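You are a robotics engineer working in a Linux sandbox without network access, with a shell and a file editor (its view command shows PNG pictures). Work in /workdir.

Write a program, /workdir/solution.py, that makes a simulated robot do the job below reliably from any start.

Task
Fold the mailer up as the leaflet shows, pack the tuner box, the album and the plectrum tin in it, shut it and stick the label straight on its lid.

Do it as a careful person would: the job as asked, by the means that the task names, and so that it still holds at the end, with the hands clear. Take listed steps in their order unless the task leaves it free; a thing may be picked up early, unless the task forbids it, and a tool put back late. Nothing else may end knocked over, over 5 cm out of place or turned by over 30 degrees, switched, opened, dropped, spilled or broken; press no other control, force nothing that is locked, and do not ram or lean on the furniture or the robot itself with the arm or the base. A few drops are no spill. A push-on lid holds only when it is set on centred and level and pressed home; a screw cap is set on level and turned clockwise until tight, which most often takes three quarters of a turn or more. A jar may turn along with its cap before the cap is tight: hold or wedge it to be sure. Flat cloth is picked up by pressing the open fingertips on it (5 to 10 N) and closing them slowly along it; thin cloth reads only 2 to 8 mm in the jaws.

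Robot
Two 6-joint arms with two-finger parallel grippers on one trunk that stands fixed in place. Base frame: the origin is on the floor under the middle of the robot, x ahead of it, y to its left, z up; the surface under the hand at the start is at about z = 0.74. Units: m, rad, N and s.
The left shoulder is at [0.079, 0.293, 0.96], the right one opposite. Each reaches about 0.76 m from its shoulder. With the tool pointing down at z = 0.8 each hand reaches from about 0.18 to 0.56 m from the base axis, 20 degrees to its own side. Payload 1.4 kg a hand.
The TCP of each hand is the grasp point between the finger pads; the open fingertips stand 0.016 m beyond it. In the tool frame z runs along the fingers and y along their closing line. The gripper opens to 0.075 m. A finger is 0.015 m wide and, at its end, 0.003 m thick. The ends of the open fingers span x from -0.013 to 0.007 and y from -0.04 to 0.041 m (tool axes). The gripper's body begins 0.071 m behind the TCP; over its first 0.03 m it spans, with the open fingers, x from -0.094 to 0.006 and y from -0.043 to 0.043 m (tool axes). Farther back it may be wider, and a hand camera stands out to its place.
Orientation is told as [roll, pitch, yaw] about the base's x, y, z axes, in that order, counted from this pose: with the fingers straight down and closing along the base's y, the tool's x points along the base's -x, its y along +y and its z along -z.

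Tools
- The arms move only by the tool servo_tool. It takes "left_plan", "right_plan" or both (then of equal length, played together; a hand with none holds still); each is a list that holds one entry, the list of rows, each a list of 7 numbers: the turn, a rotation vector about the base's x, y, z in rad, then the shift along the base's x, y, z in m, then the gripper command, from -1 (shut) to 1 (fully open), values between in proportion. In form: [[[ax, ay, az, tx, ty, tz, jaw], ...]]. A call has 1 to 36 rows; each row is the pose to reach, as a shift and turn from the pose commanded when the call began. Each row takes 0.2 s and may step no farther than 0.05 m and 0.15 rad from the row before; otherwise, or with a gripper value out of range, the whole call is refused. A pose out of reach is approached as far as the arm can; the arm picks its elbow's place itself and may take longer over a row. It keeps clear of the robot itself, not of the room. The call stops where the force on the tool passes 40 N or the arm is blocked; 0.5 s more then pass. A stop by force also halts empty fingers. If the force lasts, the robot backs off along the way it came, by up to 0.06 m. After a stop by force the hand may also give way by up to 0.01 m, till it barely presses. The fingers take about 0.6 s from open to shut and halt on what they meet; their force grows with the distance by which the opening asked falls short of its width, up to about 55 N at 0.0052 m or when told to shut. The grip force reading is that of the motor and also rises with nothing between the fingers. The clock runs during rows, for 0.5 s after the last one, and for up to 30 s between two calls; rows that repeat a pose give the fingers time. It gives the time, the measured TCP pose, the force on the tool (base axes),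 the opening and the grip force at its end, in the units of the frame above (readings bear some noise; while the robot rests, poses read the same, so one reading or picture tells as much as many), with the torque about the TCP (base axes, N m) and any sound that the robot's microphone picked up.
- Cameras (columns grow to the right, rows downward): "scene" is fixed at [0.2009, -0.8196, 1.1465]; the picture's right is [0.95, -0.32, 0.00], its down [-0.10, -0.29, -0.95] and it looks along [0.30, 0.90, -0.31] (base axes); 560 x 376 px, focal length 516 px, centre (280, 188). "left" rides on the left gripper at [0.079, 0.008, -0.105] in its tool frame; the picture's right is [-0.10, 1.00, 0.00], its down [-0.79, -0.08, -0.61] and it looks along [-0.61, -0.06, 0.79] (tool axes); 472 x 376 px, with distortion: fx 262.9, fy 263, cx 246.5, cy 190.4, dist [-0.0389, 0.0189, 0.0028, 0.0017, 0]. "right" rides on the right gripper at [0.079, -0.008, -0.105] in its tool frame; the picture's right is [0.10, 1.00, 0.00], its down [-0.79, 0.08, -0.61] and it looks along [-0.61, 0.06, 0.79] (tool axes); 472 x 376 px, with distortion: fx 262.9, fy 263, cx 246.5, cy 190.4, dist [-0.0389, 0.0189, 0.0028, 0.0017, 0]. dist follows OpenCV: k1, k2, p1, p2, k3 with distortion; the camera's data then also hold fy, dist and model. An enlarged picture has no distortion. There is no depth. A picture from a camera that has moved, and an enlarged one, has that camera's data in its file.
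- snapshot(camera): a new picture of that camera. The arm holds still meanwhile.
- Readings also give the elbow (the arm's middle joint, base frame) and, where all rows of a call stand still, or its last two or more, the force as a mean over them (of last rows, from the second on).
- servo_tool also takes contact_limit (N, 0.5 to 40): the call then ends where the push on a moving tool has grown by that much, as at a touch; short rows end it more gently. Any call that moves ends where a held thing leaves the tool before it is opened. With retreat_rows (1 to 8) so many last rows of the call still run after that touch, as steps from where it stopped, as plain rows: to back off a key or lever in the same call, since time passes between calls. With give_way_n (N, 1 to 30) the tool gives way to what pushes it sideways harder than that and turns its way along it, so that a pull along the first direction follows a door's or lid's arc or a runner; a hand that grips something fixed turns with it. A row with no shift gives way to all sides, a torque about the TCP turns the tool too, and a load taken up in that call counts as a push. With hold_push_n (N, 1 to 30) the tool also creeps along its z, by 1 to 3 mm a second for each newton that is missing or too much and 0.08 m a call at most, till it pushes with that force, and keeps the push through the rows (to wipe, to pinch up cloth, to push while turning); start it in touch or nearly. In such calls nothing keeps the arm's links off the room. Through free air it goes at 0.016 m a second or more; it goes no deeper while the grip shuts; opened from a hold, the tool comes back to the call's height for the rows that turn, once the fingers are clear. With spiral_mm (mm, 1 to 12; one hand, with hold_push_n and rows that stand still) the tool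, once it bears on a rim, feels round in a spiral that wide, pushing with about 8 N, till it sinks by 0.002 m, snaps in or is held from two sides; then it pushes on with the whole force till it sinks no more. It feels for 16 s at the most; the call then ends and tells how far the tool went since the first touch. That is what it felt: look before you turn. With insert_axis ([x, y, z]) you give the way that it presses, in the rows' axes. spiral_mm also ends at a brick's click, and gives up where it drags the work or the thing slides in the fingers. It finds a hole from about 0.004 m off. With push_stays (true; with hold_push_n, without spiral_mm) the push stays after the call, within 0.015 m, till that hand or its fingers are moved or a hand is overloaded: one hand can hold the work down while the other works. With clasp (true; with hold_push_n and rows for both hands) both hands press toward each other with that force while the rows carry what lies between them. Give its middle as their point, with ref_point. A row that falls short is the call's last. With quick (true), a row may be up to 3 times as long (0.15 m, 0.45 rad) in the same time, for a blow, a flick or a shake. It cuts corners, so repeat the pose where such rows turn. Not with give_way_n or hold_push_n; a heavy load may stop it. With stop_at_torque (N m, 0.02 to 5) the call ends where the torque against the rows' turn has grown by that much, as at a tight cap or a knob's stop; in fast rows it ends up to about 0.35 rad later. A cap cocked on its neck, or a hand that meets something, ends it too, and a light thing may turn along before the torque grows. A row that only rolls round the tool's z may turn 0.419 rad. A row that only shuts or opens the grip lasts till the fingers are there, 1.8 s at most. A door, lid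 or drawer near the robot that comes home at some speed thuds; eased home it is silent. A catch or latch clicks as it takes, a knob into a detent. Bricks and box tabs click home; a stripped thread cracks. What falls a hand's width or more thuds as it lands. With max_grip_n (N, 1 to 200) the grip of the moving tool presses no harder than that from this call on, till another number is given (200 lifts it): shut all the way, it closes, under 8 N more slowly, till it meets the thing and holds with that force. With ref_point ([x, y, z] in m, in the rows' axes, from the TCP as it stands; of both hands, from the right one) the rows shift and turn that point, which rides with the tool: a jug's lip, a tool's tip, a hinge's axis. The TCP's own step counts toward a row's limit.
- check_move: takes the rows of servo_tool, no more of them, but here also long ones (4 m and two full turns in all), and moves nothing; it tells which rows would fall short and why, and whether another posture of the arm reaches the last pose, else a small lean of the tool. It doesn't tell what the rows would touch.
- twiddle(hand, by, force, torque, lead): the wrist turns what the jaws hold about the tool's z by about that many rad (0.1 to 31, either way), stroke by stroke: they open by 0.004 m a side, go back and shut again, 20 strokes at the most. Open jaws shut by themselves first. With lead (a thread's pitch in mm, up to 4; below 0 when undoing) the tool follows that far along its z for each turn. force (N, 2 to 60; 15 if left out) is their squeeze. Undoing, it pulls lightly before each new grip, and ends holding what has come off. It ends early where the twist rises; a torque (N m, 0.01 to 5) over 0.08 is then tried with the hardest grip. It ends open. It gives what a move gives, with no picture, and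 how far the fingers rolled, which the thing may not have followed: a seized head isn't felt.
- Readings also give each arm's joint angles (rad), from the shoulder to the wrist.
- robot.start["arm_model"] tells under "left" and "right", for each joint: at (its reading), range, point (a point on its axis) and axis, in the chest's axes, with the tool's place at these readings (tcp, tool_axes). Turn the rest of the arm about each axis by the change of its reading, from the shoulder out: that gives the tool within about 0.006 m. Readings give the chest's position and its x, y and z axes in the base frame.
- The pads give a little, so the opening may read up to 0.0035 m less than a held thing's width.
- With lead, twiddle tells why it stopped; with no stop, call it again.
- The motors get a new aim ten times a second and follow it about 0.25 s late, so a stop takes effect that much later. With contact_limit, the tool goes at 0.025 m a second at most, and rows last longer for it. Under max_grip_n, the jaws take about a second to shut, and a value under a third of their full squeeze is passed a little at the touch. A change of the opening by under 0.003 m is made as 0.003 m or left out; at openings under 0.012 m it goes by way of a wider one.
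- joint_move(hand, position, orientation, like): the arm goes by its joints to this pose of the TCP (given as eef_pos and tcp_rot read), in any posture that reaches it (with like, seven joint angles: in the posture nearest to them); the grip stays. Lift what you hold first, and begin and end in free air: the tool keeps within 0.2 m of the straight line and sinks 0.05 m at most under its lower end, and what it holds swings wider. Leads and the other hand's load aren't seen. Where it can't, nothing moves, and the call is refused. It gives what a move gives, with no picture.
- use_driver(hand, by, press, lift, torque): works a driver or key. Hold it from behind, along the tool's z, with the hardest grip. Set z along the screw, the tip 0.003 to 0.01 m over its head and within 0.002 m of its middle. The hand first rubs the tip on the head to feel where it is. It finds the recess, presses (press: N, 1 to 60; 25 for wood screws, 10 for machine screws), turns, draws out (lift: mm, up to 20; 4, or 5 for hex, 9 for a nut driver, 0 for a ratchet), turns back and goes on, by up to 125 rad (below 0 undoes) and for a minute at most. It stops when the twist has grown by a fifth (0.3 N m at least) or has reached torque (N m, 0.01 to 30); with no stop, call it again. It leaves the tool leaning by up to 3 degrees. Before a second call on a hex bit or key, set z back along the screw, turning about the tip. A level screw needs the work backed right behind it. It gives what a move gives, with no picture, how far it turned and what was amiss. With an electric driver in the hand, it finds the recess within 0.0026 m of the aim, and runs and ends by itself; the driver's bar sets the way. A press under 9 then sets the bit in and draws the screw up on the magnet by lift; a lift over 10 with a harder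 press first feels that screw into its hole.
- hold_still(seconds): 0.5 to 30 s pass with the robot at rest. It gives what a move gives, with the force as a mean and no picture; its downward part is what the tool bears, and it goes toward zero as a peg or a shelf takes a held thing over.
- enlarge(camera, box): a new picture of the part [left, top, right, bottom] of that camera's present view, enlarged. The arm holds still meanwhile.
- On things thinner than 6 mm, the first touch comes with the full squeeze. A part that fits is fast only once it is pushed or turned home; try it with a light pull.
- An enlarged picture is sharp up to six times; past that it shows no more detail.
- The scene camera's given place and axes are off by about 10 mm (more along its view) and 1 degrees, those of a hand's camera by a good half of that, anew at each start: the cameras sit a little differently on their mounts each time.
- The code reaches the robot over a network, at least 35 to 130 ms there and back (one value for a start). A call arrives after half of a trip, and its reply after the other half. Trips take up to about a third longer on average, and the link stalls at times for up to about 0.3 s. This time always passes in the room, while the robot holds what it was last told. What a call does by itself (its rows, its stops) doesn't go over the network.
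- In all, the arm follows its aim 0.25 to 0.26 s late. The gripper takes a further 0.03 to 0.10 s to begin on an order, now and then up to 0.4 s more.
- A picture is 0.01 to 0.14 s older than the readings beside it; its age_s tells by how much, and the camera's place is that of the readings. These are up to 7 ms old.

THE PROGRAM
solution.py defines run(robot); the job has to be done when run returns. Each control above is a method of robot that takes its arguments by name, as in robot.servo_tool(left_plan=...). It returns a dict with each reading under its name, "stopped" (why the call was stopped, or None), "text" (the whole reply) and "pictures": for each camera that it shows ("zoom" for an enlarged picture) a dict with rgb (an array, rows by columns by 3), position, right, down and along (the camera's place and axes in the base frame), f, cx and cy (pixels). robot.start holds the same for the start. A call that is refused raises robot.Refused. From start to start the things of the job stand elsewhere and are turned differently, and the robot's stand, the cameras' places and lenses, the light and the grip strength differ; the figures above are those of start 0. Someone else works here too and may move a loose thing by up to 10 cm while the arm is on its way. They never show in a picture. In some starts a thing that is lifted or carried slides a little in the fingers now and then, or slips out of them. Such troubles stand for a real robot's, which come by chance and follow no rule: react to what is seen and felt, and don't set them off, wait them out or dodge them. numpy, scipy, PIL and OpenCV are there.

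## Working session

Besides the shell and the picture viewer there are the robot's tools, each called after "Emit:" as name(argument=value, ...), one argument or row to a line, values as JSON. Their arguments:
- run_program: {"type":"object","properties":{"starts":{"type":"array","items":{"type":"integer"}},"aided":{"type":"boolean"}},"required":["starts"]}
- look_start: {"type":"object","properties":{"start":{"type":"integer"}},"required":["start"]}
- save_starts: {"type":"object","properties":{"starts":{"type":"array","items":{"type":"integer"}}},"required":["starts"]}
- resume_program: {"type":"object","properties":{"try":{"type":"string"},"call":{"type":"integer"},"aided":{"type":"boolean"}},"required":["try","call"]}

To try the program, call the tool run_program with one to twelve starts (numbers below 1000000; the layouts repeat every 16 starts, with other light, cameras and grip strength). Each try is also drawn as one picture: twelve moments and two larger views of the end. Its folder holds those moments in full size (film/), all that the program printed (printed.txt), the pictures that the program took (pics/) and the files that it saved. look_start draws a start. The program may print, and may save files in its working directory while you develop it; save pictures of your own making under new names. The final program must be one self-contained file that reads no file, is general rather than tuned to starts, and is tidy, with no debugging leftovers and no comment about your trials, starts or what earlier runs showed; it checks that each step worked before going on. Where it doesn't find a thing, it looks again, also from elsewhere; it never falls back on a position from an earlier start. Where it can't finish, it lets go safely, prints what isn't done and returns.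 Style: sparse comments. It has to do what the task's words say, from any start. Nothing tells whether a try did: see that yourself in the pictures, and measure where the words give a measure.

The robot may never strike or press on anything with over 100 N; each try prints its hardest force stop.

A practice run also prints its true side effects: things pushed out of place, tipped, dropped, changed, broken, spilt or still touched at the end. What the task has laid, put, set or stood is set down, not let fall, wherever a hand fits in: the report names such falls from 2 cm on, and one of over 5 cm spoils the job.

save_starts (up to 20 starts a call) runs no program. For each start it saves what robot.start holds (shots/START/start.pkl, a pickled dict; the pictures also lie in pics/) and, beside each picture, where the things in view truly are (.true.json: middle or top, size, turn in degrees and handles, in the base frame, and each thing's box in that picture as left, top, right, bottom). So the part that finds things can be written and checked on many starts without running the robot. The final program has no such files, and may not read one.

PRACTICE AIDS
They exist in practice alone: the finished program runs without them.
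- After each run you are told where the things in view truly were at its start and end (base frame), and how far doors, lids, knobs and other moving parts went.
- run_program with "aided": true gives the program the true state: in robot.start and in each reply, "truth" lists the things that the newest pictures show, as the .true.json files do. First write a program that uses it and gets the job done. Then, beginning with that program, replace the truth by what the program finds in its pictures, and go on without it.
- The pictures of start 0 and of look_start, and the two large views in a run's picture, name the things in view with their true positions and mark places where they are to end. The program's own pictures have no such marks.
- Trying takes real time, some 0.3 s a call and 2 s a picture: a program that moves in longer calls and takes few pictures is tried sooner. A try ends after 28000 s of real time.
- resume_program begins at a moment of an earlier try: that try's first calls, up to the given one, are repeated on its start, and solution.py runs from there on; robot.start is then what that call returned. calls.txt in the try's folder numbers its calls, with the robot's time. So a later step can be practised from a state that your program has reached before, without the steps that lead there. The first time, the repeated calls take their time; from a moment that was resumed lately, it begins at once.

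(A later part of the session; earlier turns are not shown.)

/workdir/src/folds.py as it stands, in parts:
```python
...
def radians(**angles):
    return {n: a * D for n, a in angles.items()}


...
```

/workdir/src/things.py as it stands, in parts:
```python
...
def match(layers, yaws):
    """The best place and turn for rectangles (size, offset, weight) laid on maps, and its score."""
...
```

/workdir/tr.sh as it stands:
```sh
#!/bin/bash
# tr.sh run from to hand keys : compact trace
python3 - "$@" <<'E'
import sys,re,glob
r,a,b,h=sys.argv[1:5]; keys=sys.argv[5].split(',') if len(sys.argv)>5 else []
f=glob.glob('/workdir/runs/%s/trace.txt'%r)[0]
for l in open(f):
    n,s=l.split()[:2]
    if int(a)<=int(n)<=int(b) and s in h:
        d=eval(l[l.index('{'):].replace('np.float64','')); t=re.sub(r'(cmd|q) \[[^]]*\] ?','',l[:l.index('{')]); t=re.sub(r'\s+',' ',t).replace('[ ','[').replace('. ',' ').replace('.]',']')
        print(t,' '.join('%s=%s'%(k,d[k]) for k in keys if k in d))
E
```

```bash
cd /workdir; cat > /tmp/k3.py <<'EOF'
import glob,re,numpy as np,sys
for f in sorted(glob.glob('/workdir/runs/09[05]_*/trace.txt')):
    for l in open(f):
        m=re.match(r'(\d+) ([lr]) goal \[([^]]*)\] at \[([^]]*)\] cmd \[[^]]*\] push \[([^]]*)\]',l)
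        if not m: continue
        g,a,p=[np.array(m[k].split(),float) for k in (3,4,5)]
        if abs(abs(p[1])-2.5)<0.15 and abs(p[2]-0.6)<0.15 and abs(g[1])>200:
            d=eval(l[l.index('{'):].replace('np.float64','')); h=m[2]
            o,t,i=[d.get(n+'_'+h,np.nan) for n in('outer','top','inner')]
            z=63*np.sin(np.radians(o))+6*np.sin(np.radians(o+t))+63*np.sin(np.radians(o+t+i))
            print(f.split('/')[-2],m[1],h,'goal',g,'at',a,'box',d.get('box'),o,t,i,'edge z %.1f  rel hand %.1f'%(z,z-a[2]))
EOF
python3 /tmp/k3.py
```

```text
090_start48 395 l goal [-26.5 228.3  20.1] at [-31.6 224.7  21.4] box [1.4, -4.7, 0.4, 0.0] 10.8 6.5 5.8 edge z 38.3  rel hand 16.9
090_start48 436 r goal [ -26.7 -228.1   22.7] at [ -30.6 -225.3   23.3] box [-4.0, 0.5, -0.3, 0.0] 11.7 6.5 5.8 edge z 40.3  rel hand 17.0
090_start50 369 l goal [-26.1 228.3  20.6] at [-30.4 225.1  19.9] box [7.6, -2.8, 0.0, 0.0] 11.3 6.6 6.1 edge z 39.8  rel hand 19.9
090_start50 428 r goal [ -28.  -228.1   19.5] at [ -29.8 -228.8   18.5] box [0.5, 3.1, 0.5, 0.0] 9.8 5.2 4.6 edge z 33.4  rel hand 14.9
090_start51 351 l goal [-25.8 228.2  20.6] at [-33.4 222.9  20.1] box [0.4, 2.7, 1.3, 0.0] 13.0 7.2 6.4 edge z 44.5  rel hand 24.4
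090_start51 391 r goal [ -31.4 -227.7   23. ] at [ -29.2 -225.9   23.1] box [-4.1, 1.4, -0.3, 0.0] 10.5 6.5 6.0 edge z 37.9  rel hand 14.8
090_start52 698 l goal [-26.  228.   22.4] at [-31.7 226.3  20.9] box [0.9, -3.3, 0.4, 0.0] 9.8 5.8 5.2 edge z 34.7  rel hand 13.8
090_start52 741 r goal [ -27.6 -228.6   21.5] at [ -34.1 -228.1   19.2] box [2.0, 8.2, -0.9, 0.0] 9.6 5.6 5.0 edge z 33.8  rel hand 14.6
090_start53 473 l goal [-26.3 228.4  20. ] at [-33.5 224.1  21.4] box [3.4, 1.4, 0.7, 0.0] 11.6 7.1 6.5 edge z 41.4  rel hand 20.0
090_start53 514 r goal [ -25.8 -227.8   25.1] at [ -25.4 -225.8   25.6] box [-0.6, 4.9, -0.6, 0.0] 10.4 6.1 5.6 edge z 36.8  rel hand 11.2
090_start55 428 l goal [-26.5 228.4  18.6] at [-29.8 225.6  19.5] box [5.2, -3.9, 0.1, 0.0] 10.5 7.4 6.9 edge z 39.8  rel hand 20.3
090_start55 468 r goal [ -28.  -228.    23.4] at [ -32.8 -226.5   22.1] box [-0.7, 5.0, -0.5, 0.0] 9.4 5.9 5.4 edge z 34.1  rel hand 12.0
090_start56 375 l goal [-26.2 228.4  19.9] at [-30.4 224.7  18.2] box [1.3, -8.4, -0.6, 0.0] 9.9 5.7 5.1 edge z 34.7  rel hand 16.5
090_start56 416 r goal [ -27.3 -227.9   22.8] at [ -31.5 -227.4   23. ] box [-2.3, 6.6, -0.5, 0.0] 10.4 5.9 5.3 edge z 36.2  rel hand 13.2
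090_start57 358 l goal [-25.9 228.   22.8] at [-31.6 224.9  21.8] box [0.9, -6.7, 0.4, 0.0] 10.2 6.1 5.5 edge z 36.2  rel hand 14.4
090_start57 401 r goal [ -28.5 -228.1   21.8] at [ -29.3 -226.5   22.6] box [-4.5, 2.5, 0.4, 0.0] 12.0 6.5 5.9 edge z 41.0  rel hand 18.4
090_start58 321 l goal [-26.2 228.1  21.6] at [-32.6 224.8  22.2] box [-0.5, -1.1, -0.2, 0.0] 11.3 6.7 6.0 edge z 39.8  rel hand 17.6
090_start58 365 r goal [ -29.3 -227.4   22. ] at [ -32.1 -226.2   23.6] box [1.3, 3.4, -0.5, 0.0] 10.9 5.9 5.3 edge z 37.3  rel hand 13.7
090_start59 383 l goal [-26.1 228.5  19.1] at [-31.1 226.1  18.2] box [2.6, -8.5, 0.2, 0.0] 9.4 5.8 5.2 edge z 33.8  rel hand 15.6
090_start59 423 r goal [ -26.9 -228.4   21.4] at [ -30.2 -227.1   23.9] box [-3.1, 4.3, -0.5, 0.0] 10.7 6.6 6.0 edge z 38.4  rel hand 14.5
090_start60 424 l goal [-26.6 228.3  20.2] at [-32.5 226.   19. ] box [4.8, -7.9, 0.1, 0.0] 10.1 5.6 5.0 edge z 34.9  rel hand 15.9
090_start60 481 r goal [ -28.4 -228.    21.3] at [ -33.7 -225.2   22. ] box [-3.3, 1.6, -1.0, 0.0] 11.5 6.9 6.2 edge z 40.7  rel hand 18.7
090_start61 372 l goal [-26.4 228.1  21.4] at [-31.2 224.4  20.1] box [-0.5, -1.1, 0.9, 0.0] 11.0 6.8 6.2 edge z 39.5  rel hand 19.4
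090_start61 416 r goal [ -29.1 -227.4   21.8] at [ -30.3 -227.4   23. ] box [0.1, 3.1, 0.6, 0.0] 10.6 5.9 5.4 edge z 36.8  rel hand 13.8
095_start56 370 l goal [-26.5 228.3  20.9] at [-32.1 227.   21. ] box [4.3, -8.8, -1.1, 0.0] 9.5 5.7 5.1 edge z 33.8  rel hand 12.8
095_start56 426 r goal [ -27.6 -227.8   22.6] at [ -33.  -227.    22.5] box [-0.5, 7.1, -0.9, 0.0] 10.0 5.6 5.0 edge z 34.7  rel hand 12.2
095_start59 454 l goal [-25.9 228.5  19.9] at [-30.3 225.5  18.8] box [0.9, -9.5, -0.9, 0.0] 10.1 5.9 5.3 edge z 35.6  rel hand 16.8
095_start59 496 r goal [ -27.8 -228.2   21. ] at [ -27.4 -227.    21.2] box [-2.6, 6.0, -0.4, 0.0] 9.9 6.3 5.7 edge z 36.0  rel hand 14.8
095_start65 344 l goal [-26.5 228.2  21.4] at [-32.4 225.8  22.2] box [5.3, -4.2, -1.2, 0.0] 10.5 6.3 5.7 edge z 37.3  rel hand 15.1
095_start65 401 r goal [ -28.7 -227.8   21.5] at [ -28.5 -225.6   22.7] box [0.8, 4.4, 0.3, 0.0] 10.7 6.2 5.6 edge z 37.6  rel hand 14.9
095_start66 342 l goal [-26.5 228.2  20.8] at [-30.5 224.9  20.9] box [0.5, -2.3, 0.1, 0.0] 11.7 6.9 6.3 edge z 41.2  rel hand 20.3
095_start66 382 r goal [ -28.4 -228.1   20.6] at [ -30.5 -225.4   22.8] box [-0.6, 4.1, 0.3, 0.0] 9.5 7.1 6.6 edge z 36.9  rel hand 14.1
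095_start67 376 l goal [-25.4 228.2  21.3] at [-30.1 229.3  12.5] box [1.6, -0.8, 0.3, 0.0] 7.1 5.5 5.0 edge z 28.1  rel hand 15.6
095_start67 418 r goal [ -30.  -227.9   21.9] at [ -31.5 -228.9   22.2] box [-2.3, 4.4, -0.5, 0.0] 9.8 5.4 4.9 edge z 33.9  rel hand 11.7
095_start68 470 l goal [-26.3 228.1  21.9] at [-33.2 227.2  14.6] box [8.5, -0.3, 0.2, 0.0] 9.9 5.4 4.8 edge z 34.1  rel hand 19.5
095_start68 540 r goal [ -27.3 -228.8   22.4] at [ -31.3 -229.4   16.7] box [3.5, 6.5, -0.9, 1.0] 9.0 4.8 4.3 edge z 30.9  rel hand 14.2
095_start69 392 l goal [-26.2 228.2  20.7] at [-28.5 226.1  21.3] box [-1.7, -3.1, 1.2, 0.0] 10.1 6.5 5.9 edge z 36.9  rel hand 15.6
095_start69 430 r goal [ -27.3 -227.5   24.2] at [ -30.8 -224.4   24.9] box [-4.9, 2.1, 1.2, 0.0] 10.7 7.6 7.0 edge z 40.5  rel hand 15.6
095_start70 358 l goal [-26.8 228.5  18.7] at [-31.9 225.5  18.5] box [4.1, -7.4, 0.2, 0.0] 10.0 6.6 5.9 edge z 36.8  rel hand 18.3
095_start70 395 r goal [ -26.9 -228.5   21.2] at [ -29.1 -228.    22.2] box [-5.1, 5.7, -0.7, 0.0] 8.4 6.9 6.3 edge z 34.0  rel hand 11.8
095_start70 444 r goal [ -27.9 -227.8   21.3] at [ -33.9 -227.1   22.5] box [0.6, 9.0, 0.1, 0.0] 12.2 61.0 3.9 edge z 80.5  rel hand 58.0
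095_start70 493 r goal [ -28.5 -227.7   21.6] at [ -28.1 -224.5   23.3] box [-1.1, 6.7, -1.1, 0.0] 12.0 60.8 3.8 edge z 80.1  rel hand 56.8
095_start70 525 r goal [ -28.6 -227.7   22.6] at [ -31.1 -223.7   24.8] box [-0.1, 7.7, -0.2, 0.0] 11.1 60.7 3.7 edge z 78.8  rel hand 54.0
095_start71 385 l goal [-26.4 228.4  18.8] at [-31.8 225.8  19.9] box [4.2, -6.3, -0.4, 0.0] 11.4 6.6 6.0 edge z 39.9  rel hand 20.0
095_start71 426 r goal [ -27.7 -227.8   23.6] at [ -32.3 -226.2   23.9] box [-2.1, 3.2, -1.2, 0.0] 10.2 6.6 6.0 edge z 37.3  rel hand 13.4
095_start71 473 r goal [ -27.  -227.4   25.2] at [ -34.  -223.8   27.6] box [-0.5, 4.7, -1.2, 0.0] 2.4 87.0 38.0 edge z 58.7  rel hand 31.1
095_start71 522 r goal [ -27.3 -227.5   24.2] at [ -33.  -223.4   25.5] box [1.0, 4.3, -1.3, 0.0] 1.5 84.5 36.9 edge z 60.5  rel hand 35.0
095_start71 553 r goal [ -27.2 -227.5   25.9] at [ -35.3 -223.6   27.6] box [-2.0, 2.6, -1.0, 0.0] 1.3 85.3 37.3 edge z 59.7  rel hand 32.1
095_start77 419 l goal [-26.4 228.3  21.7] at [-32.5 228.2  14.5] box [-1.2, -5.5, 0.1, 0.0] 7.2 4.6 4.1 edge z 26.4  rel hand 11.9
095_start77 460 r goal [ -28.4 -227.6   23.2] at [ -28.6 -226.    24.2] box [-1.3, 4.1, -0.1, 0.0] 10.2 6.5 5.9 edge z 37.1  rel hand 12.9
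095_start78 343 l goal [-26.1 228.1  22.5] at [-30.2 224.4  21.7] box [0.4, -1.7, -0.1, 0.0] 12.8 6.9 6.2 edge z 43.5  rel hand 21.8
095_start78 385 r goal [ -27.1 -228.7   19.7] at [ -32.1 -228.7   18. ] box [1.4, 3.1, -0.9, 0.0] 9.3 4.8 4.3 edge z 31.5  rel hand 13.5
095_start79 383 l goal [-26.5 228.4  20.4] at [-32.3 225.   20.1] box [2.8, -7.4, -0.4, 0.0] 11.2 6.1 5.6 edge z 38.5  rel hand 18.4
095_start79 424 r goal [ -27.3 -228.    21.3] at [ -30.2 -226.6   23.8] box [-1.1, 4.9, -1.1, 0.0] 9.7 6.1 5.6 edge z 35.2  rel hand 11.4
```

```bash
cd /workdir; grep -n "click" runs/095_start68/log.txt | cut -c1-160; grep "^== " runs/095_start68/log.txt | cut -c1-70; ./tr.sh 095_start68 470 505 l box,outer_l,top_l,inner_l,front,back | cut -c1-230; grep -o "^[0-9]* \|'top_l': [0-9.]*\|'inner_l': [0-9.]*" runs/095_start68/trace.txt | tr '\n' ' ' | sed 's/ \([0-9]*  .top_l\)/\n\1/g' | awk '{print $1,$3,$5}' | awk 'NR>1 && ($2-p>1.5||p-$2>1.5){print} {p=$2}' | tail -30
```

```text
62:  !! call 484 heard: click, click
71:  !! call 555 heard: click, click
== 1 find the blank | call 30 t 49 | (0.417 0.001 5)
== 2 find the things | call 44 t 89 | (0.417 0.001 5)
== 3 make room | call 115 t 196 | (0.398 0.023 1)
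== 4 raise the front wall | call 270 t 479 | (0.404 0.020 1)
== 5 raise the back wall | call 336 t 624 | (0.396 0.029 -6)
== 6 fold the front ears in | call 383 t 730 | (0.393 0.030 6)
== 7 fold the left back ear in | call 422 t 814 | (0.393 0.021 -2)
== 8 fold the right back ear in | call 444 t 877 | (0.397 0.018 -2)
== 9 lock the left side | call 501 t 1024 | (0.406 0.016 -4)
== 10 lock the right side | call 572 t 1156 | (0.384 0.014 -2)
== 11 pack the tuner box | call 600 t 1202 | (0.383 0.014 -2) tuner [ 
== 12 pack the album | call 636 t 1270 | (0.383 0.014 -2) tuner [  1 -
== 13 pack the plectrum tin | call 664 t 1318 | (0.383 0.014 -2) tuner
== 14 fold the tuck flap | call 690 t 1376 | (0.384 0.014 -4) tuner [ 
== 15 crease the tuck flap | call 703 t 1416 | (0.386 0.012 -4) tuner 
== 16 fold the left wing | call 728 t 1491 | (0.381 0.013 -4) tuner [ 
== 17 fold the right wing | call 752 t 1566 | (0.377 0.014 -2) tuner [
== 18 shut the lid | call 805 t 1663 | (0.382 0.013 -1) tuner [  0 -43
== 19 stick the label on | call 865 t 1781 | 
== 20 smooth the label | call 897 t 1850 | 
470 l goal [-26.3 228.1 21.9] at [-33.2 227.2 14.6] push [0.1 -2.5 0.6] F [2.1 2.6 -2.8] w 0.0  box=[8.5, -0.3, 0.2, 0.0] outer_l=9.9 top_l=5.4 inner_l=4.8 front=87.1 back=87.0
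472 l goal [-8.5 93.7 23.8] at [-14.8 93.5 15.5] push [0 0 -2] F [-2.7 -0 2.4] w 0.0328  box=[7.5, -0.7, 0.1, 0.0] outer_l=89.0 top_l=98.0 inner_l=58.3 front=87.1 back=88.4
473 l goal [-8.5 97.3 21.1] at [-14.9 95.2 15 ] push [0 0 0] F [-2.5 1.9 2.3] w 0.0264  box=[7.5, -0.7, 0.1, 0.0] outer_l=89.1 top_l=97.6 inner_l=63.6 front=87.1 back=88.4
474 l goal [-8.5 105 19 ] at [-13 104.4 14.9] push [0 0 0] F [-1.2 -1.2 8 ] w 0.0086  box=[8.5, -0.7, 0.1, 0.0] outer_l=90.3 top_l=70.0 inner_l=110.1 front=87.0
475 l goal [-8.5 105 19 ] at [-13.1 104.5 14.9] push [0 0 0] F [-0.1 -2 7.3] w 0.0086  box=[8.5, -0.7, 0.1, 0.0] outer_l=90.3 top_l=70.0 inner_l=110.1 front=87.0
476 l goal [-8.5 105 19 ] at [-13 104.5 14.9] push [0 0 0] F [-1.2 -1.9 6.3] w 0.0086  box=[8.5, -0.7, 0.1, 0.0] outer_l=90.3 top_l=70.0 inner_l=110.1 front=87.0
477 l goal [-8.5 105 13 ] at [-11.6 102.5 15.3] push [0 0 -10] F [-3.3 -1 24.1] w 0.0086  box=[8.5, -0.7, 0.1, 0.0] outer_l=90.3 top_l=70.1 inner_l=110.0 front=87.0
478 l goal [-8.5 105 13 ] at [-12.9 104.4 14.3] push [0 0 0] F [-5.5 -1.4 15.5] w 0.0086  box=[8.5, -0.7, 0.1, 0.0] outer_l=90.3 top_l=70.1 inner_l=109.9 front=86.9
479 l goal [-12.9 104.4 14.3] at [-15.2 106.9 5.9] push [0 0 0] F [1.1 -0.7 0 ] w 0.0196  box=[8.5, -0.7, 0.1, 0.0] outer_l=89.9 top_l=69.5 inner_l=109.1 front=87.1
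480 l goal [-12.9 104.4 14.3] at [-14.6 104.7 6 ] push [0 0 0] F [2.3 -0.4 0.5] w 0.0086  box=[8.5, -0.7, 0.1, 0.0] outer_l=90.3 top_l=70.2 inner_l=109.9 front=87.1 back=88.1
481 l goal [-12.9 108.4 14.7] at [-15.1 102.1 6 ] push [0 0 -10] F [-6 12.5 12.5] w 0.0101  box=[9.5, -0.6, -0.9, 0.0] outer_l=90.5 top_l=73.5 inner_l=106.7 front=87.1 back=88.2
482 l goal [-12.9 104.4 14.3] at [-16 108.4 7.7] push [0 0 0] F [1.5 -1.4 -1 ] w 0.0205  box=[9.5, -0.6, -0.9, 0.0] outer_l=89.7 top_l=75.8 inner_l=103.4 front=87.1
483 l goal [-12.9 104.4 14.3] at [-15.5 104.6 7.6] push [0 0 0] F [1.8 -1.1 0.7] w 0.0084  box=[9.5, -0.6, -0.9, 0.0] outer_l=90.3 top_l=76.0 inner_l=104.3 front=87.1 back=88.2
484 l goal [-12.9 109.6 14.9] at [-10.9 100.1 7.3] push [0 0 -10] F [-5.8 14.7 12.8] w 0.0123  box=[13.8, -4.4, -1.9, 0.0] outer_l=90.5 top_l=80.5 inner_l=99.9 front=87.1
485 l goal [-12.9 104.4 14.3] at [-14.4 105.2 8.5] push [0 0 0] F [1.8 -1.2 -1.8] w 0.0209  box=[13.8, -4.4, -1.9, 1.0] outer_l=89.6 top_l=81.4 inner_l=97.9 front=87.7
486 l goal [-19.9 94.7 78 ] at [-21.7 97.5 73.5] push [0 0 0] F [0.2 0.4 -1.2] w 0.0  box=[13.8, -4.4, -1.9, 1.0] outer_l=89.6 top_l=81.4 inner_l=97.9 front=87.7
487 l goal [-19.9 94.7 75 ] at [-21.8 97.2 67.5] push [0 0 0] F [-0.1 -0 2.2] w 0.0  box=[13.8, -4.4, -1.9, 1.0] outer_l=89.6 top_l=81.4 inner_l=97.8 front=87.5
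488 l goal [-19.9 94.7 75 ] at [-21 97.6 68.2] push [0 0 0] F [-0.3 -0.6 -2.2] w 0.0  box=[13.8, -4.4, -1.9, 1.0] outer_l=89.6 top_l=81.4 inner_l=97.8 front=87.5
489 l goal [-19.9 94.7 75 ] at [-22.6 94.7 74 ] push [0 0 0] F [-0.5 -0.3 -1.1] w 0.0  box=[13.8, -4.4, -1.9, 1.0] outer_l=89.6 top_l=81.4 inner_l=97.8 front=87.5
490 l goal [-19.9 94.7 75 ] at [-21.5 95.3 72.1] push [0 0 0] F [-2 -0.1 -0.7] w 0.0  box=[13.8, -4.4, -1.9, 1.0] outer_l=89.6 top_l=81.4 inner_l=97.8 front=87.5
491 l goal [-19.9 94.7 62 ] at [-21.7 93.5 55.7] push [0 0 0] F [-0.9 -0.2 2.1] w 0.0  box=[13.8, -4.4, -1.9, 1.0] outer_l=89.6 top_l=81.5 inner_l=97.8 front=87.5
492 l goal [-21.7 93.5 55.7] at [-37.6 87.7 36.2] push [0 0 -27] F [3.3 -3.1 16.3] w 0.0  box=[13.7, -3.4, -1.9, 1.0] outer_l=89.6 top_l=81.5 inner_l=97.8 front=87.6
493 l goal [-21.7 93.5 55.7] at [-34.3 91.4 37.5] push [0 0 0] F [0.8 -0.8 -1.7] w 0.0  box=[13.7, -3.4, -0.9, 1.0] outer_l=89.6 top_l=81.5 inner_l=97.8 front=87.6
494 l goal [-19.9 94.7 106 ] at [-19.6 91.1 102.3] push [0 0 0] F [-0.2 0.3 -0.5] w 0.0  box=[13.7, -3.4, -0.9, 1.0] outer_l=89.6 top_l=81.5 inner_l=97.8 front=87.6
498 l goal [-94.7 206 380.5] at [-97.7 207.9 378.6] push [0 0 0] F [0.6 -0 -1.3] w 0.0  box=[13.7, -3.4, -0.9, 0.0] outer_l=89.6 top_l=81.5 inner_l=97.8 back=88.2
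486 81.4 97.9
```

```bash
cd /workdir; sed -n '/== 18 /,$p' runs/095_start79/log.txt | cut -c1-200; grep -B1 -A3 "label " runs/095_start79/log.txt | head -20 | cut -c1-200; ./tr.sh 095_start79 672 700 r box | cut -c1-200; sed -n '/^LABEL/,$p' src/things.py
```

```text
== 18 shut the lid | call 672 t 1531 | (0.366 0.013 0) tuner [ -3 -42  12] -90/0 album [ -8 -37  29] 88/0 plect [-3 47 11] 89/0
     label 1.6620183
     labelfit 0.95 [ 1.8 -1.  63.8 -0.4]
     labelfit 0.91 [-1.4  1.6 -7.3  2.4]
  !! call 686 stopped: stopped in row 1 (right hand): the held thing left the tool; the commanded pose is now the measured one
    held label [-0.2 18.1 -0.2] [0.  0.6 0.4] 0.16 0.02
  FAILED: the label isn't in the hand
  look 709 3 share 0.55 moved [ 0. -0.] -0.0 err [0.7 2. ] 0.1 top_l 88/92.6(0.9) inner_l 91/86.7(0.0) top_r 88/92.6(0.9) inner_r 91/86.7(0.0)
     label 1.4187914
     labelfit 0.95 [  2.   -2.3 -23.2  -0.6]
     labelfit 0.91 [ -0.    2.3 -14.4   2.5]
  !! call 724 stopped: stopped in row 18 (right hand): the held thing left the tool; the commanded pose is now the measured one
    held label [-0.2 -0.1 -0.1] [-0.1  1.   0.2] 0.42 0.02
  FAILED: the label isn't in the hand
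  look 744 3 share 0.55 moved [0. 0.] -0.0 err [0.7 1.9] 0.1 top_l 88/92.6(0.8) inner_l 91/86.7(0.0) top_r 88/92.6(0.9) inner_r 91/86.7(0.0)
     label 1.3241622
     labelfit 0.93 [  2.7  -1.1 -64.7  -0.8]
    plan peel_plan r 0 [33 21 21 19 16 13 13 13]
     labelfit 0.9 [  1.8   1.8 -14.2   2.8]
  !! call 761 stopped: stopped in row 10 (right hand): the held thing left the tool; the commanded pose is now the measured one
    held label [-14.1   0.   23.8] [ 0.1 -0.   0. ] 0.16 0.03
  FAILED: the label isn't in the hand
  look 781 3 share 0.54 moved [ 0. -0.] 0.0 err [0.7 1.7] 0.1 top_l 88/92.6(0.8) inner_l 91/86.7(0.0) top_r 88/92.6(0.9) inner_r 91/86.7(0.0)
     label 1.3212632
     labelfit 0.93 [ 0.7 -2.6 37.8 -0.7]
    plan peel_plan r 0 [54 39 39 36 32 28 28 28]
     labelfit 0.82 [  2.2   3.1 -16.6   1.4]
  !! call 798 stopped: stopped in row 8 (right hand): the force on the tool passed its limit at 40 N (the readings are from after the stop); the commanded pose is now the me
    held label [-0.1 -0.  -0.1] [-0.1 -0.   0. ] 0.14 0.03
  FAILED: the label isn't in the hand
STOPPED at 18 stick the label on the label isn't in the hand
     item plectrum tin 1.1088276 0.46
     label 0.9868556
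     label 1.2927307
     labelfit 0.89 [  -2.    -6.5 -148.7    0.2]
== 2 find the things | call 46 t 95 | (0.325 -0.094 -20)
     item tuner box 1.102065 0.68
--
== 18 shut the lid | call 672 t 1531 | (0.366 0.013 0) tuner [ -3 -42  12] -90/0 album [ -8 -37  29] 88/0 plect [-3 47 11] 89/0
     label 1.6620183
     labelfit 0.95 [ 1.8 -1.  63.8 -0.4]
     labelfit 0.91 [-1.4  1.6 -7.3  2.4]
  !! call 686 stopped: stopped in row 1 (right hand): the held thing left the tool; the commanded pose is now the measured one
    held label [-0.2 18.1 -0.2] [0.  0.6 0.4] 0.16 0.02
  FAILED: the label isn't in the hand
  look 709 3 share 0.55 moved [ 0. -0.] -0.0 err [0.7 2. ] 0.1 top_l 88/92.6(0.9) inner_l 91/86.7(0.0) top_r 88/92.6(0.9) inner_r 91/86.7(0.0)
     label 1.4187914
     labelfit 0.95 [  2.   -2.3 -23.2  -0.6]
     labelfit 0.91 [ -0.    2.3 -14.4   2.5]
  !! call 724 stopped: stopped in row 18 (right hand): the held thing left the tool; the commanded pose is now the measured one
    held label [-0.2 -0.1 -0.1] [-0.1  1.   0.2] 0.42 0.02
674 r goal [100.7 -480.2 176 ] at [101.3 -479.3 174.4] push [0 0 0] F [-1.6 1.5 -0.2] w 0.0749  box=[-0.6, -2.2, -0.1, 0.0]
678 r goal [78.8 -467.7 84.6] at [72.7 -465.7 76.5] push [0 0 0] F [-0.7 -0.5 1.8] w 0.0258  
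679 r goal [78.8 -467.7 84.6] at [81.4 -468.4 86.1] push [0 0 0] F [0.1 -0.2 -1.3] w 0.0258  
680 r goal [78.8 -467.7 84.6] at [78.9 -466.6 84.7] push [0 0 0] F [1.6 -0.1 -1.9] w 0.0258  
682 r goal [118.1 -461.2 76.5] at [116.3 -462.8 72.2] push [0 0 0] F [-2.1 0.3 1.3] w 0.0258  
683 r goal [118.1 -461.2 76.5] at [118.4 -461.7 75.1] push [0 0 0] F [-0.3 -0.7 -2.2] w 0.0258  
684 r goal [118.1 -461.2 76.5] at [115.8 -459.3 75.1] push [0 0 0] F [0.5 -1.6 -1.9] w 0.0258  
685 r goal [118.1 -461.2 76.5] at [116.1 -459.4 73.5] push [0 0 0] F [-1.5 1.1 1.5] w 0.0258  
688 r goal [118.1 -461.2 76.5] at [126.2 -462.3 84.4] push [0 0 0] F [-0.8 0.2 0.6] w 0.0  
688 r goal [118.1 -461.2 76.5] at [126.2 -462.3 84.4] push [0 0 0] F [-0.8 0.2 0.6] w 0.0  
689 r goal [118.1 -461.2 76.5] at [125.9 -462.2 83.8] push [0 0 0] F [-0.8 0.1 0.7] w 0.0  
691 r goal [153 -458.1 236.5] at [151.8 -459.1 236.2] push [0 0 0] F [0.2 0.2 -1.3] w 0.0  
692 r goal [-7.4 -20 199.4] at [-10.5 -23.4 192.7] push [0 0 0] F [-0.4 -2 -0.7] w 0.0  
700 r goal [-7.2 -19.9 199.4] at [-8.4 -20.2 196.4] push [0 0 0] F [-0.2 -1.6 -0.1] w 0.0  box=[-0.5, -2.1, -0.1, 0.0]
LABEL = np.array([0.114, 0.076])
NIP = 0.012  # how much of the label's length is between the fingers


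def hull_points(view, P):
    """Of these points, those on the rim of their picture, with their pixels and outward normals."""
    px = view.project(app(inv(view.T), P))
    hull = cv2.convexHull(px.astype(np.float32))[:, 0]
    t = np.roll(hull, -1, 0) - hull
    n = np.c_[t[:, 1], -t[:, 0]] / (np.linalg.norm(t, axis=1)[:, None] + 1e-9)
    depth = px @ n.T - np.sum(n * hull, 1)
    i = np.flatnonzero((depth.max(1) > -0.7) & view.free(px))
    return i, px[i], n[depth[i].argmax(1)]


def fit_rim(views, tones, model, sigma, reaches=(20, 12, 7, 4, 3)):
    """The x for which the points model(x) fill what is bright in each view's tone, and the share of rim found."""
    sigma = np.array(sigma, float)
    x = np.zeros(len(sigma))
    for reach in reaches:
        found, count = [], 10
        for v, tone in zip(views, tones):
            i, px, normal = hull_points(v, model(x))
            seen, ok = find_steps(v, px, normal, reach, tone)
            found.append((v, i[ok], seen[ok], normal[ok]))
            count += len(i)

        def res(x):
            P = model(x)
            return np.concatenate([np.sum((v.project(app(inv(v.T), P[i])) - seen) * n, 1) for v, i, seen, n in found] + [2 * x / sigma])
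        r = least_squares(res, x, loss="cauchy", f_scale=max(reach / 4, 1), x_scale=sigma, max_nfev=15)
        x = r.x
    return x, np.sum(np.abs(r.fun[:-len(x)]) < 1.3) / count


def rectangle(a, b, step=0.003):
    return panel_rim(np.array([(-a, -b), (a, -b), (a, b), (-a, b)]) / 2, step)


def panel_rim(outline, step):
    return np.array([a + (b - a) * t for a, b in zip(outline, np.roll(outline, -1, 0))
                     for t in np.linspace(0, 1, int(np.linalg.norm(b - a) / step) + 1, endpoint=False)])


def bent(s, slopes):
    """Reach and drop at lengths s beyond the fingers, for the slopes of the label's three thirds."""
    knots = np.maximum(np.arange(4) * LABEL[0] / 3 - NIP, 0)
    return np.array([np.interp(s, knots, np.r_[0, np.cumsum(f(slopes) * np.diff(knots))]) for f in (np.cos, np.sin)])


def hanging(sag):
    """The held label's rim in the frame of its root: x along it, z out of its face."""
    P = rectangle(*LABEL) + [LABEL[0] / 2 - NIP, 0]
    reach, drop = bent(P[:, 0], [0, 0.8 * sag, sag])
    return np.c_[reach + np.minimum(P[:, 0], 0), P[:, 1], -drop][(P[:, 0] > 0) | (np.abs(P[:, 1]) > 0.02)]


class Block:
    """A box-shaped thing; T is the middle of its underside."""

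    def __init__(self, T, size):
        self.T, self.size = T, np.array(size)

    def corners(self):
        a, b, h = self.size / [2, 2, 1]
        return app(self.T, slab(-a, a, -b, b, 0) + slab(-a, a, -b, b, h))

    def points(self):
        return surface(self.corners(), 0.015)


ITEMS = {"tuner box": (0.07, 0.048, 0.018), "album": (0.085, 0.04, 0.016), "plectrum tin": (0.06, 0.045, 0.016)}
FEEDER = (0.118, 0.12, 0.075)
CELL = 0.003
GRID = np.stack(np.meshgrid(np.arange(0.1, 0.9, CELL), np.arange(-0.66, 0.66, CELL), indexing="ij"), -1)


def colour(view, name):
    """1 where a picture has this item's colour, or the white of its print and of glare on it."""
    r, g, b = np.moveaxis(np.log(view.im + 4), 2, 0)
    table = card_mask(view)[1]
    red = r - g - np.clip(np.median(np.r_[(r - g)[table], 0.22]), 0.12, 0.3)
    blue = b - g - np.clip(np.median(np.r_[(b - g)[table], -0.45]), -0.55, -0.36)
    hues = {"tuner box": (red + 0.5 * blue < -0.15) & (blue + 0.5 * red < 0.24) & (red < -0.2),
            "album": (blue > 0.47) & (red < -0.12) & (blue + 0.5 * red > 0.27),
            "plectrum tin": (red + 0.6 * blue > 0.2) & (blue > -0.15 - 0.15 * red)}
    own = hues.pop(name) & (view.blocked == 0) & (view.im.min(2) < 215)
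    scale = view.f[0] / max(view.T[2, 3] - TABLE, 0.2)
    size = max(3, int(0.008 * scale)) | 1
    pale = (blue > 0.2) & ~np.any(list(hues.values()), 0) & (view.blocked == 0)
    _, blobs = cv2.connectedComponents((own | pale).astype(np.uint8), connectivity=4)
    area, tinted = np.bincount(blobs.ravel()), np.bincount(blobs.ravel(), own.ravel())
    whole = (tinted > 0.4 * area) | (tinted > 0.03 * area) & (area < 0.006 * scale ** 2)
    return cv2.morphologyEx((own | whole[blobs]).astype(np.float32), cv2.MORPH_CLOSE, np.ones((size, size)))


def paper(view):
    r, g, b = np.moveaxis(view.im, 2, 0)
    size = max(3, int(0.008 * view.f[0] / max(view.T[2, 3] - TABLE, 0.2))) | 1
    white = (b > 0.68 * g) & (b > 0.62 * r) & (b > 0.55 * np.percentile(g, 90))
    return cv2.morphologyEx(white.astype(np.float32), cv2.MORPH_CLOSE, np.ones((size, size)))


def from_above(view, image, height):
    """An image laid out on the plane at that height over the table, and which cells the camera sees."""
    Q = app(inv(view.T), np.dstack([GRID, np.full(GRID.shape[:2], TABLE + height)]))
    px = view.project(Q)
    return view.sample(image, px), view.free(px) & (Q[..., 2] > 0.05) & (np.linalg.norm(Q[..., :2], axis=-1) < 1.3 * Q[..., 2])


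def cells(P):
    return np.round((P[:, :2] - GRID[0, 0])[:, ::-1] / CELL * 16).astype(np.int32)


def match(layers, yaws):
    """The best place and turn for rectangles (size, offset, weight) laid on maps, and its score."""
    n, best = int(0.13 / CELL), (-np.inf, None)
    for yaw in yaws:
        R, score = rv(Z * yaw * D), 0
        for votes, (a, b), offset, weight in layers:
            shape = np.zeros((2 * n + 1,) * 2, np.float32)
            corners = (rectangle(a, b, 1) + [offset, 0]) @ R[:2, :2].T
            cv2.fillPoly(shape, [cells(corners + GRID[n, n])], 1, shift=4)
            score = score + cv2.filter2D(votes.astype(np.float32), -1, shape * weight / shape.sum(), borderType=cv2.BORDER_CONSTANT)
        k = np.unravel_index(score.argmax(), score.shape)
        best = max(best, (score[k], pose(R, [*GRID[k], TABLE])), key=lambda b: b[0])
    return best


def merged(views, images, height):
    """The mean of several images on one plane, the nearer cameras counting more."""
    total, weight = 0, 1e-3
    for v, image in zip(views, images):
        flat, seen = from_above(v, image, height)
        w = seen * (0.3 / np.linalg.norm(GRID - v.T[:2, 3], axis=-1).clip(0.2)) ** 2
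        total, weight = total + w * flat, weight + w
    return total / weight


def find_item(views, name, where, level=0.0):
    """An item within the cells `where`; None if the pictures don't show it."""
    a, b, h = ITEMS[name]
    tones = [colour(v, name) for v in views]
    votes = merged(views, tones, level + 0.7 * h) * where
    score, T = match([(votes, (a, b), 0, 2.2), (votes, (a + 0.03, b + 0.03), 0, -2.2)], range(0, 180, 15))
    T[2, 3] += level
    edges = np.vstack([np.c_[rectangle(a, b), np.full(len(rectangle(a, b)), z)] for z in (0, h)])
    x, share = fit_rim(views, [100 * cv2.GaussianBlur(t, (0, 0), 1) for t in tones], lambda x: app(on_table(T, x), edges), (0.01, 0.01, 0.4))
    DEV('item', name, score, share)
    return Block(on_table(T, x), ITEMS[name]) if score > 0.55 else None


def fit_label(views, T):
    """The label's pose near T, and the share of its rim that shows."""
    rim = np.c_[rectangle(*LABEL), np.zeros(len(rectangle(*LABEL)))]
    x, share = fit_rim(views, [v.im[..., 2] for v in views], lambda x: app(shift(on_table(T, x), x[3] * Z), rim), (0.01, 0.01, 0.2, 0.002))
    DEV('labelfit', share, (x*1000).round(1))
    return shift(on_table(T, x), x[3] * Z), share


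def find_label(views):
    """The label's pose on the feeder, x leading away from its free end; None if the pictures don't show it."""
    tones = [paper(v) for v in views]
    white = merged(views, tones, FEEDER[2]) * (GRID[..., 0] > 0.33)
    dark = merged(views, [((v.im[..., 0] < 1.25 * v.im[..., 2] + 6) & (t == 0)).astype(np.float32) for v, t in zip(views, tones)], FEEDER[2])
    score, T = match([(white, LABEL, 0, 1), (dark, FEEDER[:2], 0.026, 2), (dark, LABEL, 0, -1)], range(-60, 61, 6))
    DEV('label', score)
    return fit_label(views, shift(T, FEEDER[2] * Z))[0] if score > 1.1 else None


def bare_table(views):
    """The cells in which some camera sees the table or the card on it."""
    bare = np.zeros(GRID.shape[:2], bool)
    for v in views:
        card, table = card_mask(v)
        ratio = v.im[..., 2] / (v.im[..., 1] + 1)
        flat, seen = from_above(v, ratio * table, 0.0)
        near = seen & (flat > 0) & (np.abs(GRID[..., 0] - 0.45) < 0.15) & (np.abs(GRID[..., 1]) < 0.4)
        if near.any():
            flat, _ = from_above(v, (card | table & (ratio < np.median(flat[near]) + 0.06)).astype(np.float32), 0.0)
            bare |= seen & (flat > 0.5)
    return cv2.medianBlur(bare.astype(np.uint8), 5) > 0


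def covered(outlines, margin=0.0):
    """The cells within a margin of these convex outlines."""
    mask = np.ones(GRID.shape[:2], np.uint8)
    for P in outlines:
        cv2.fillConvexPoly(mask, cv2.convexHull(cells(P)), 0, shift=4)
    return cv2.distanceTransform(mask, cv2.DIST_L2, 5) * CELL <= margin


def flat_outlines(M):
    return [app(M, P) for P in OUTLINES]


def yaw_of(T):
    return np.arctan2(T[1, 0], T[0, 0])
```

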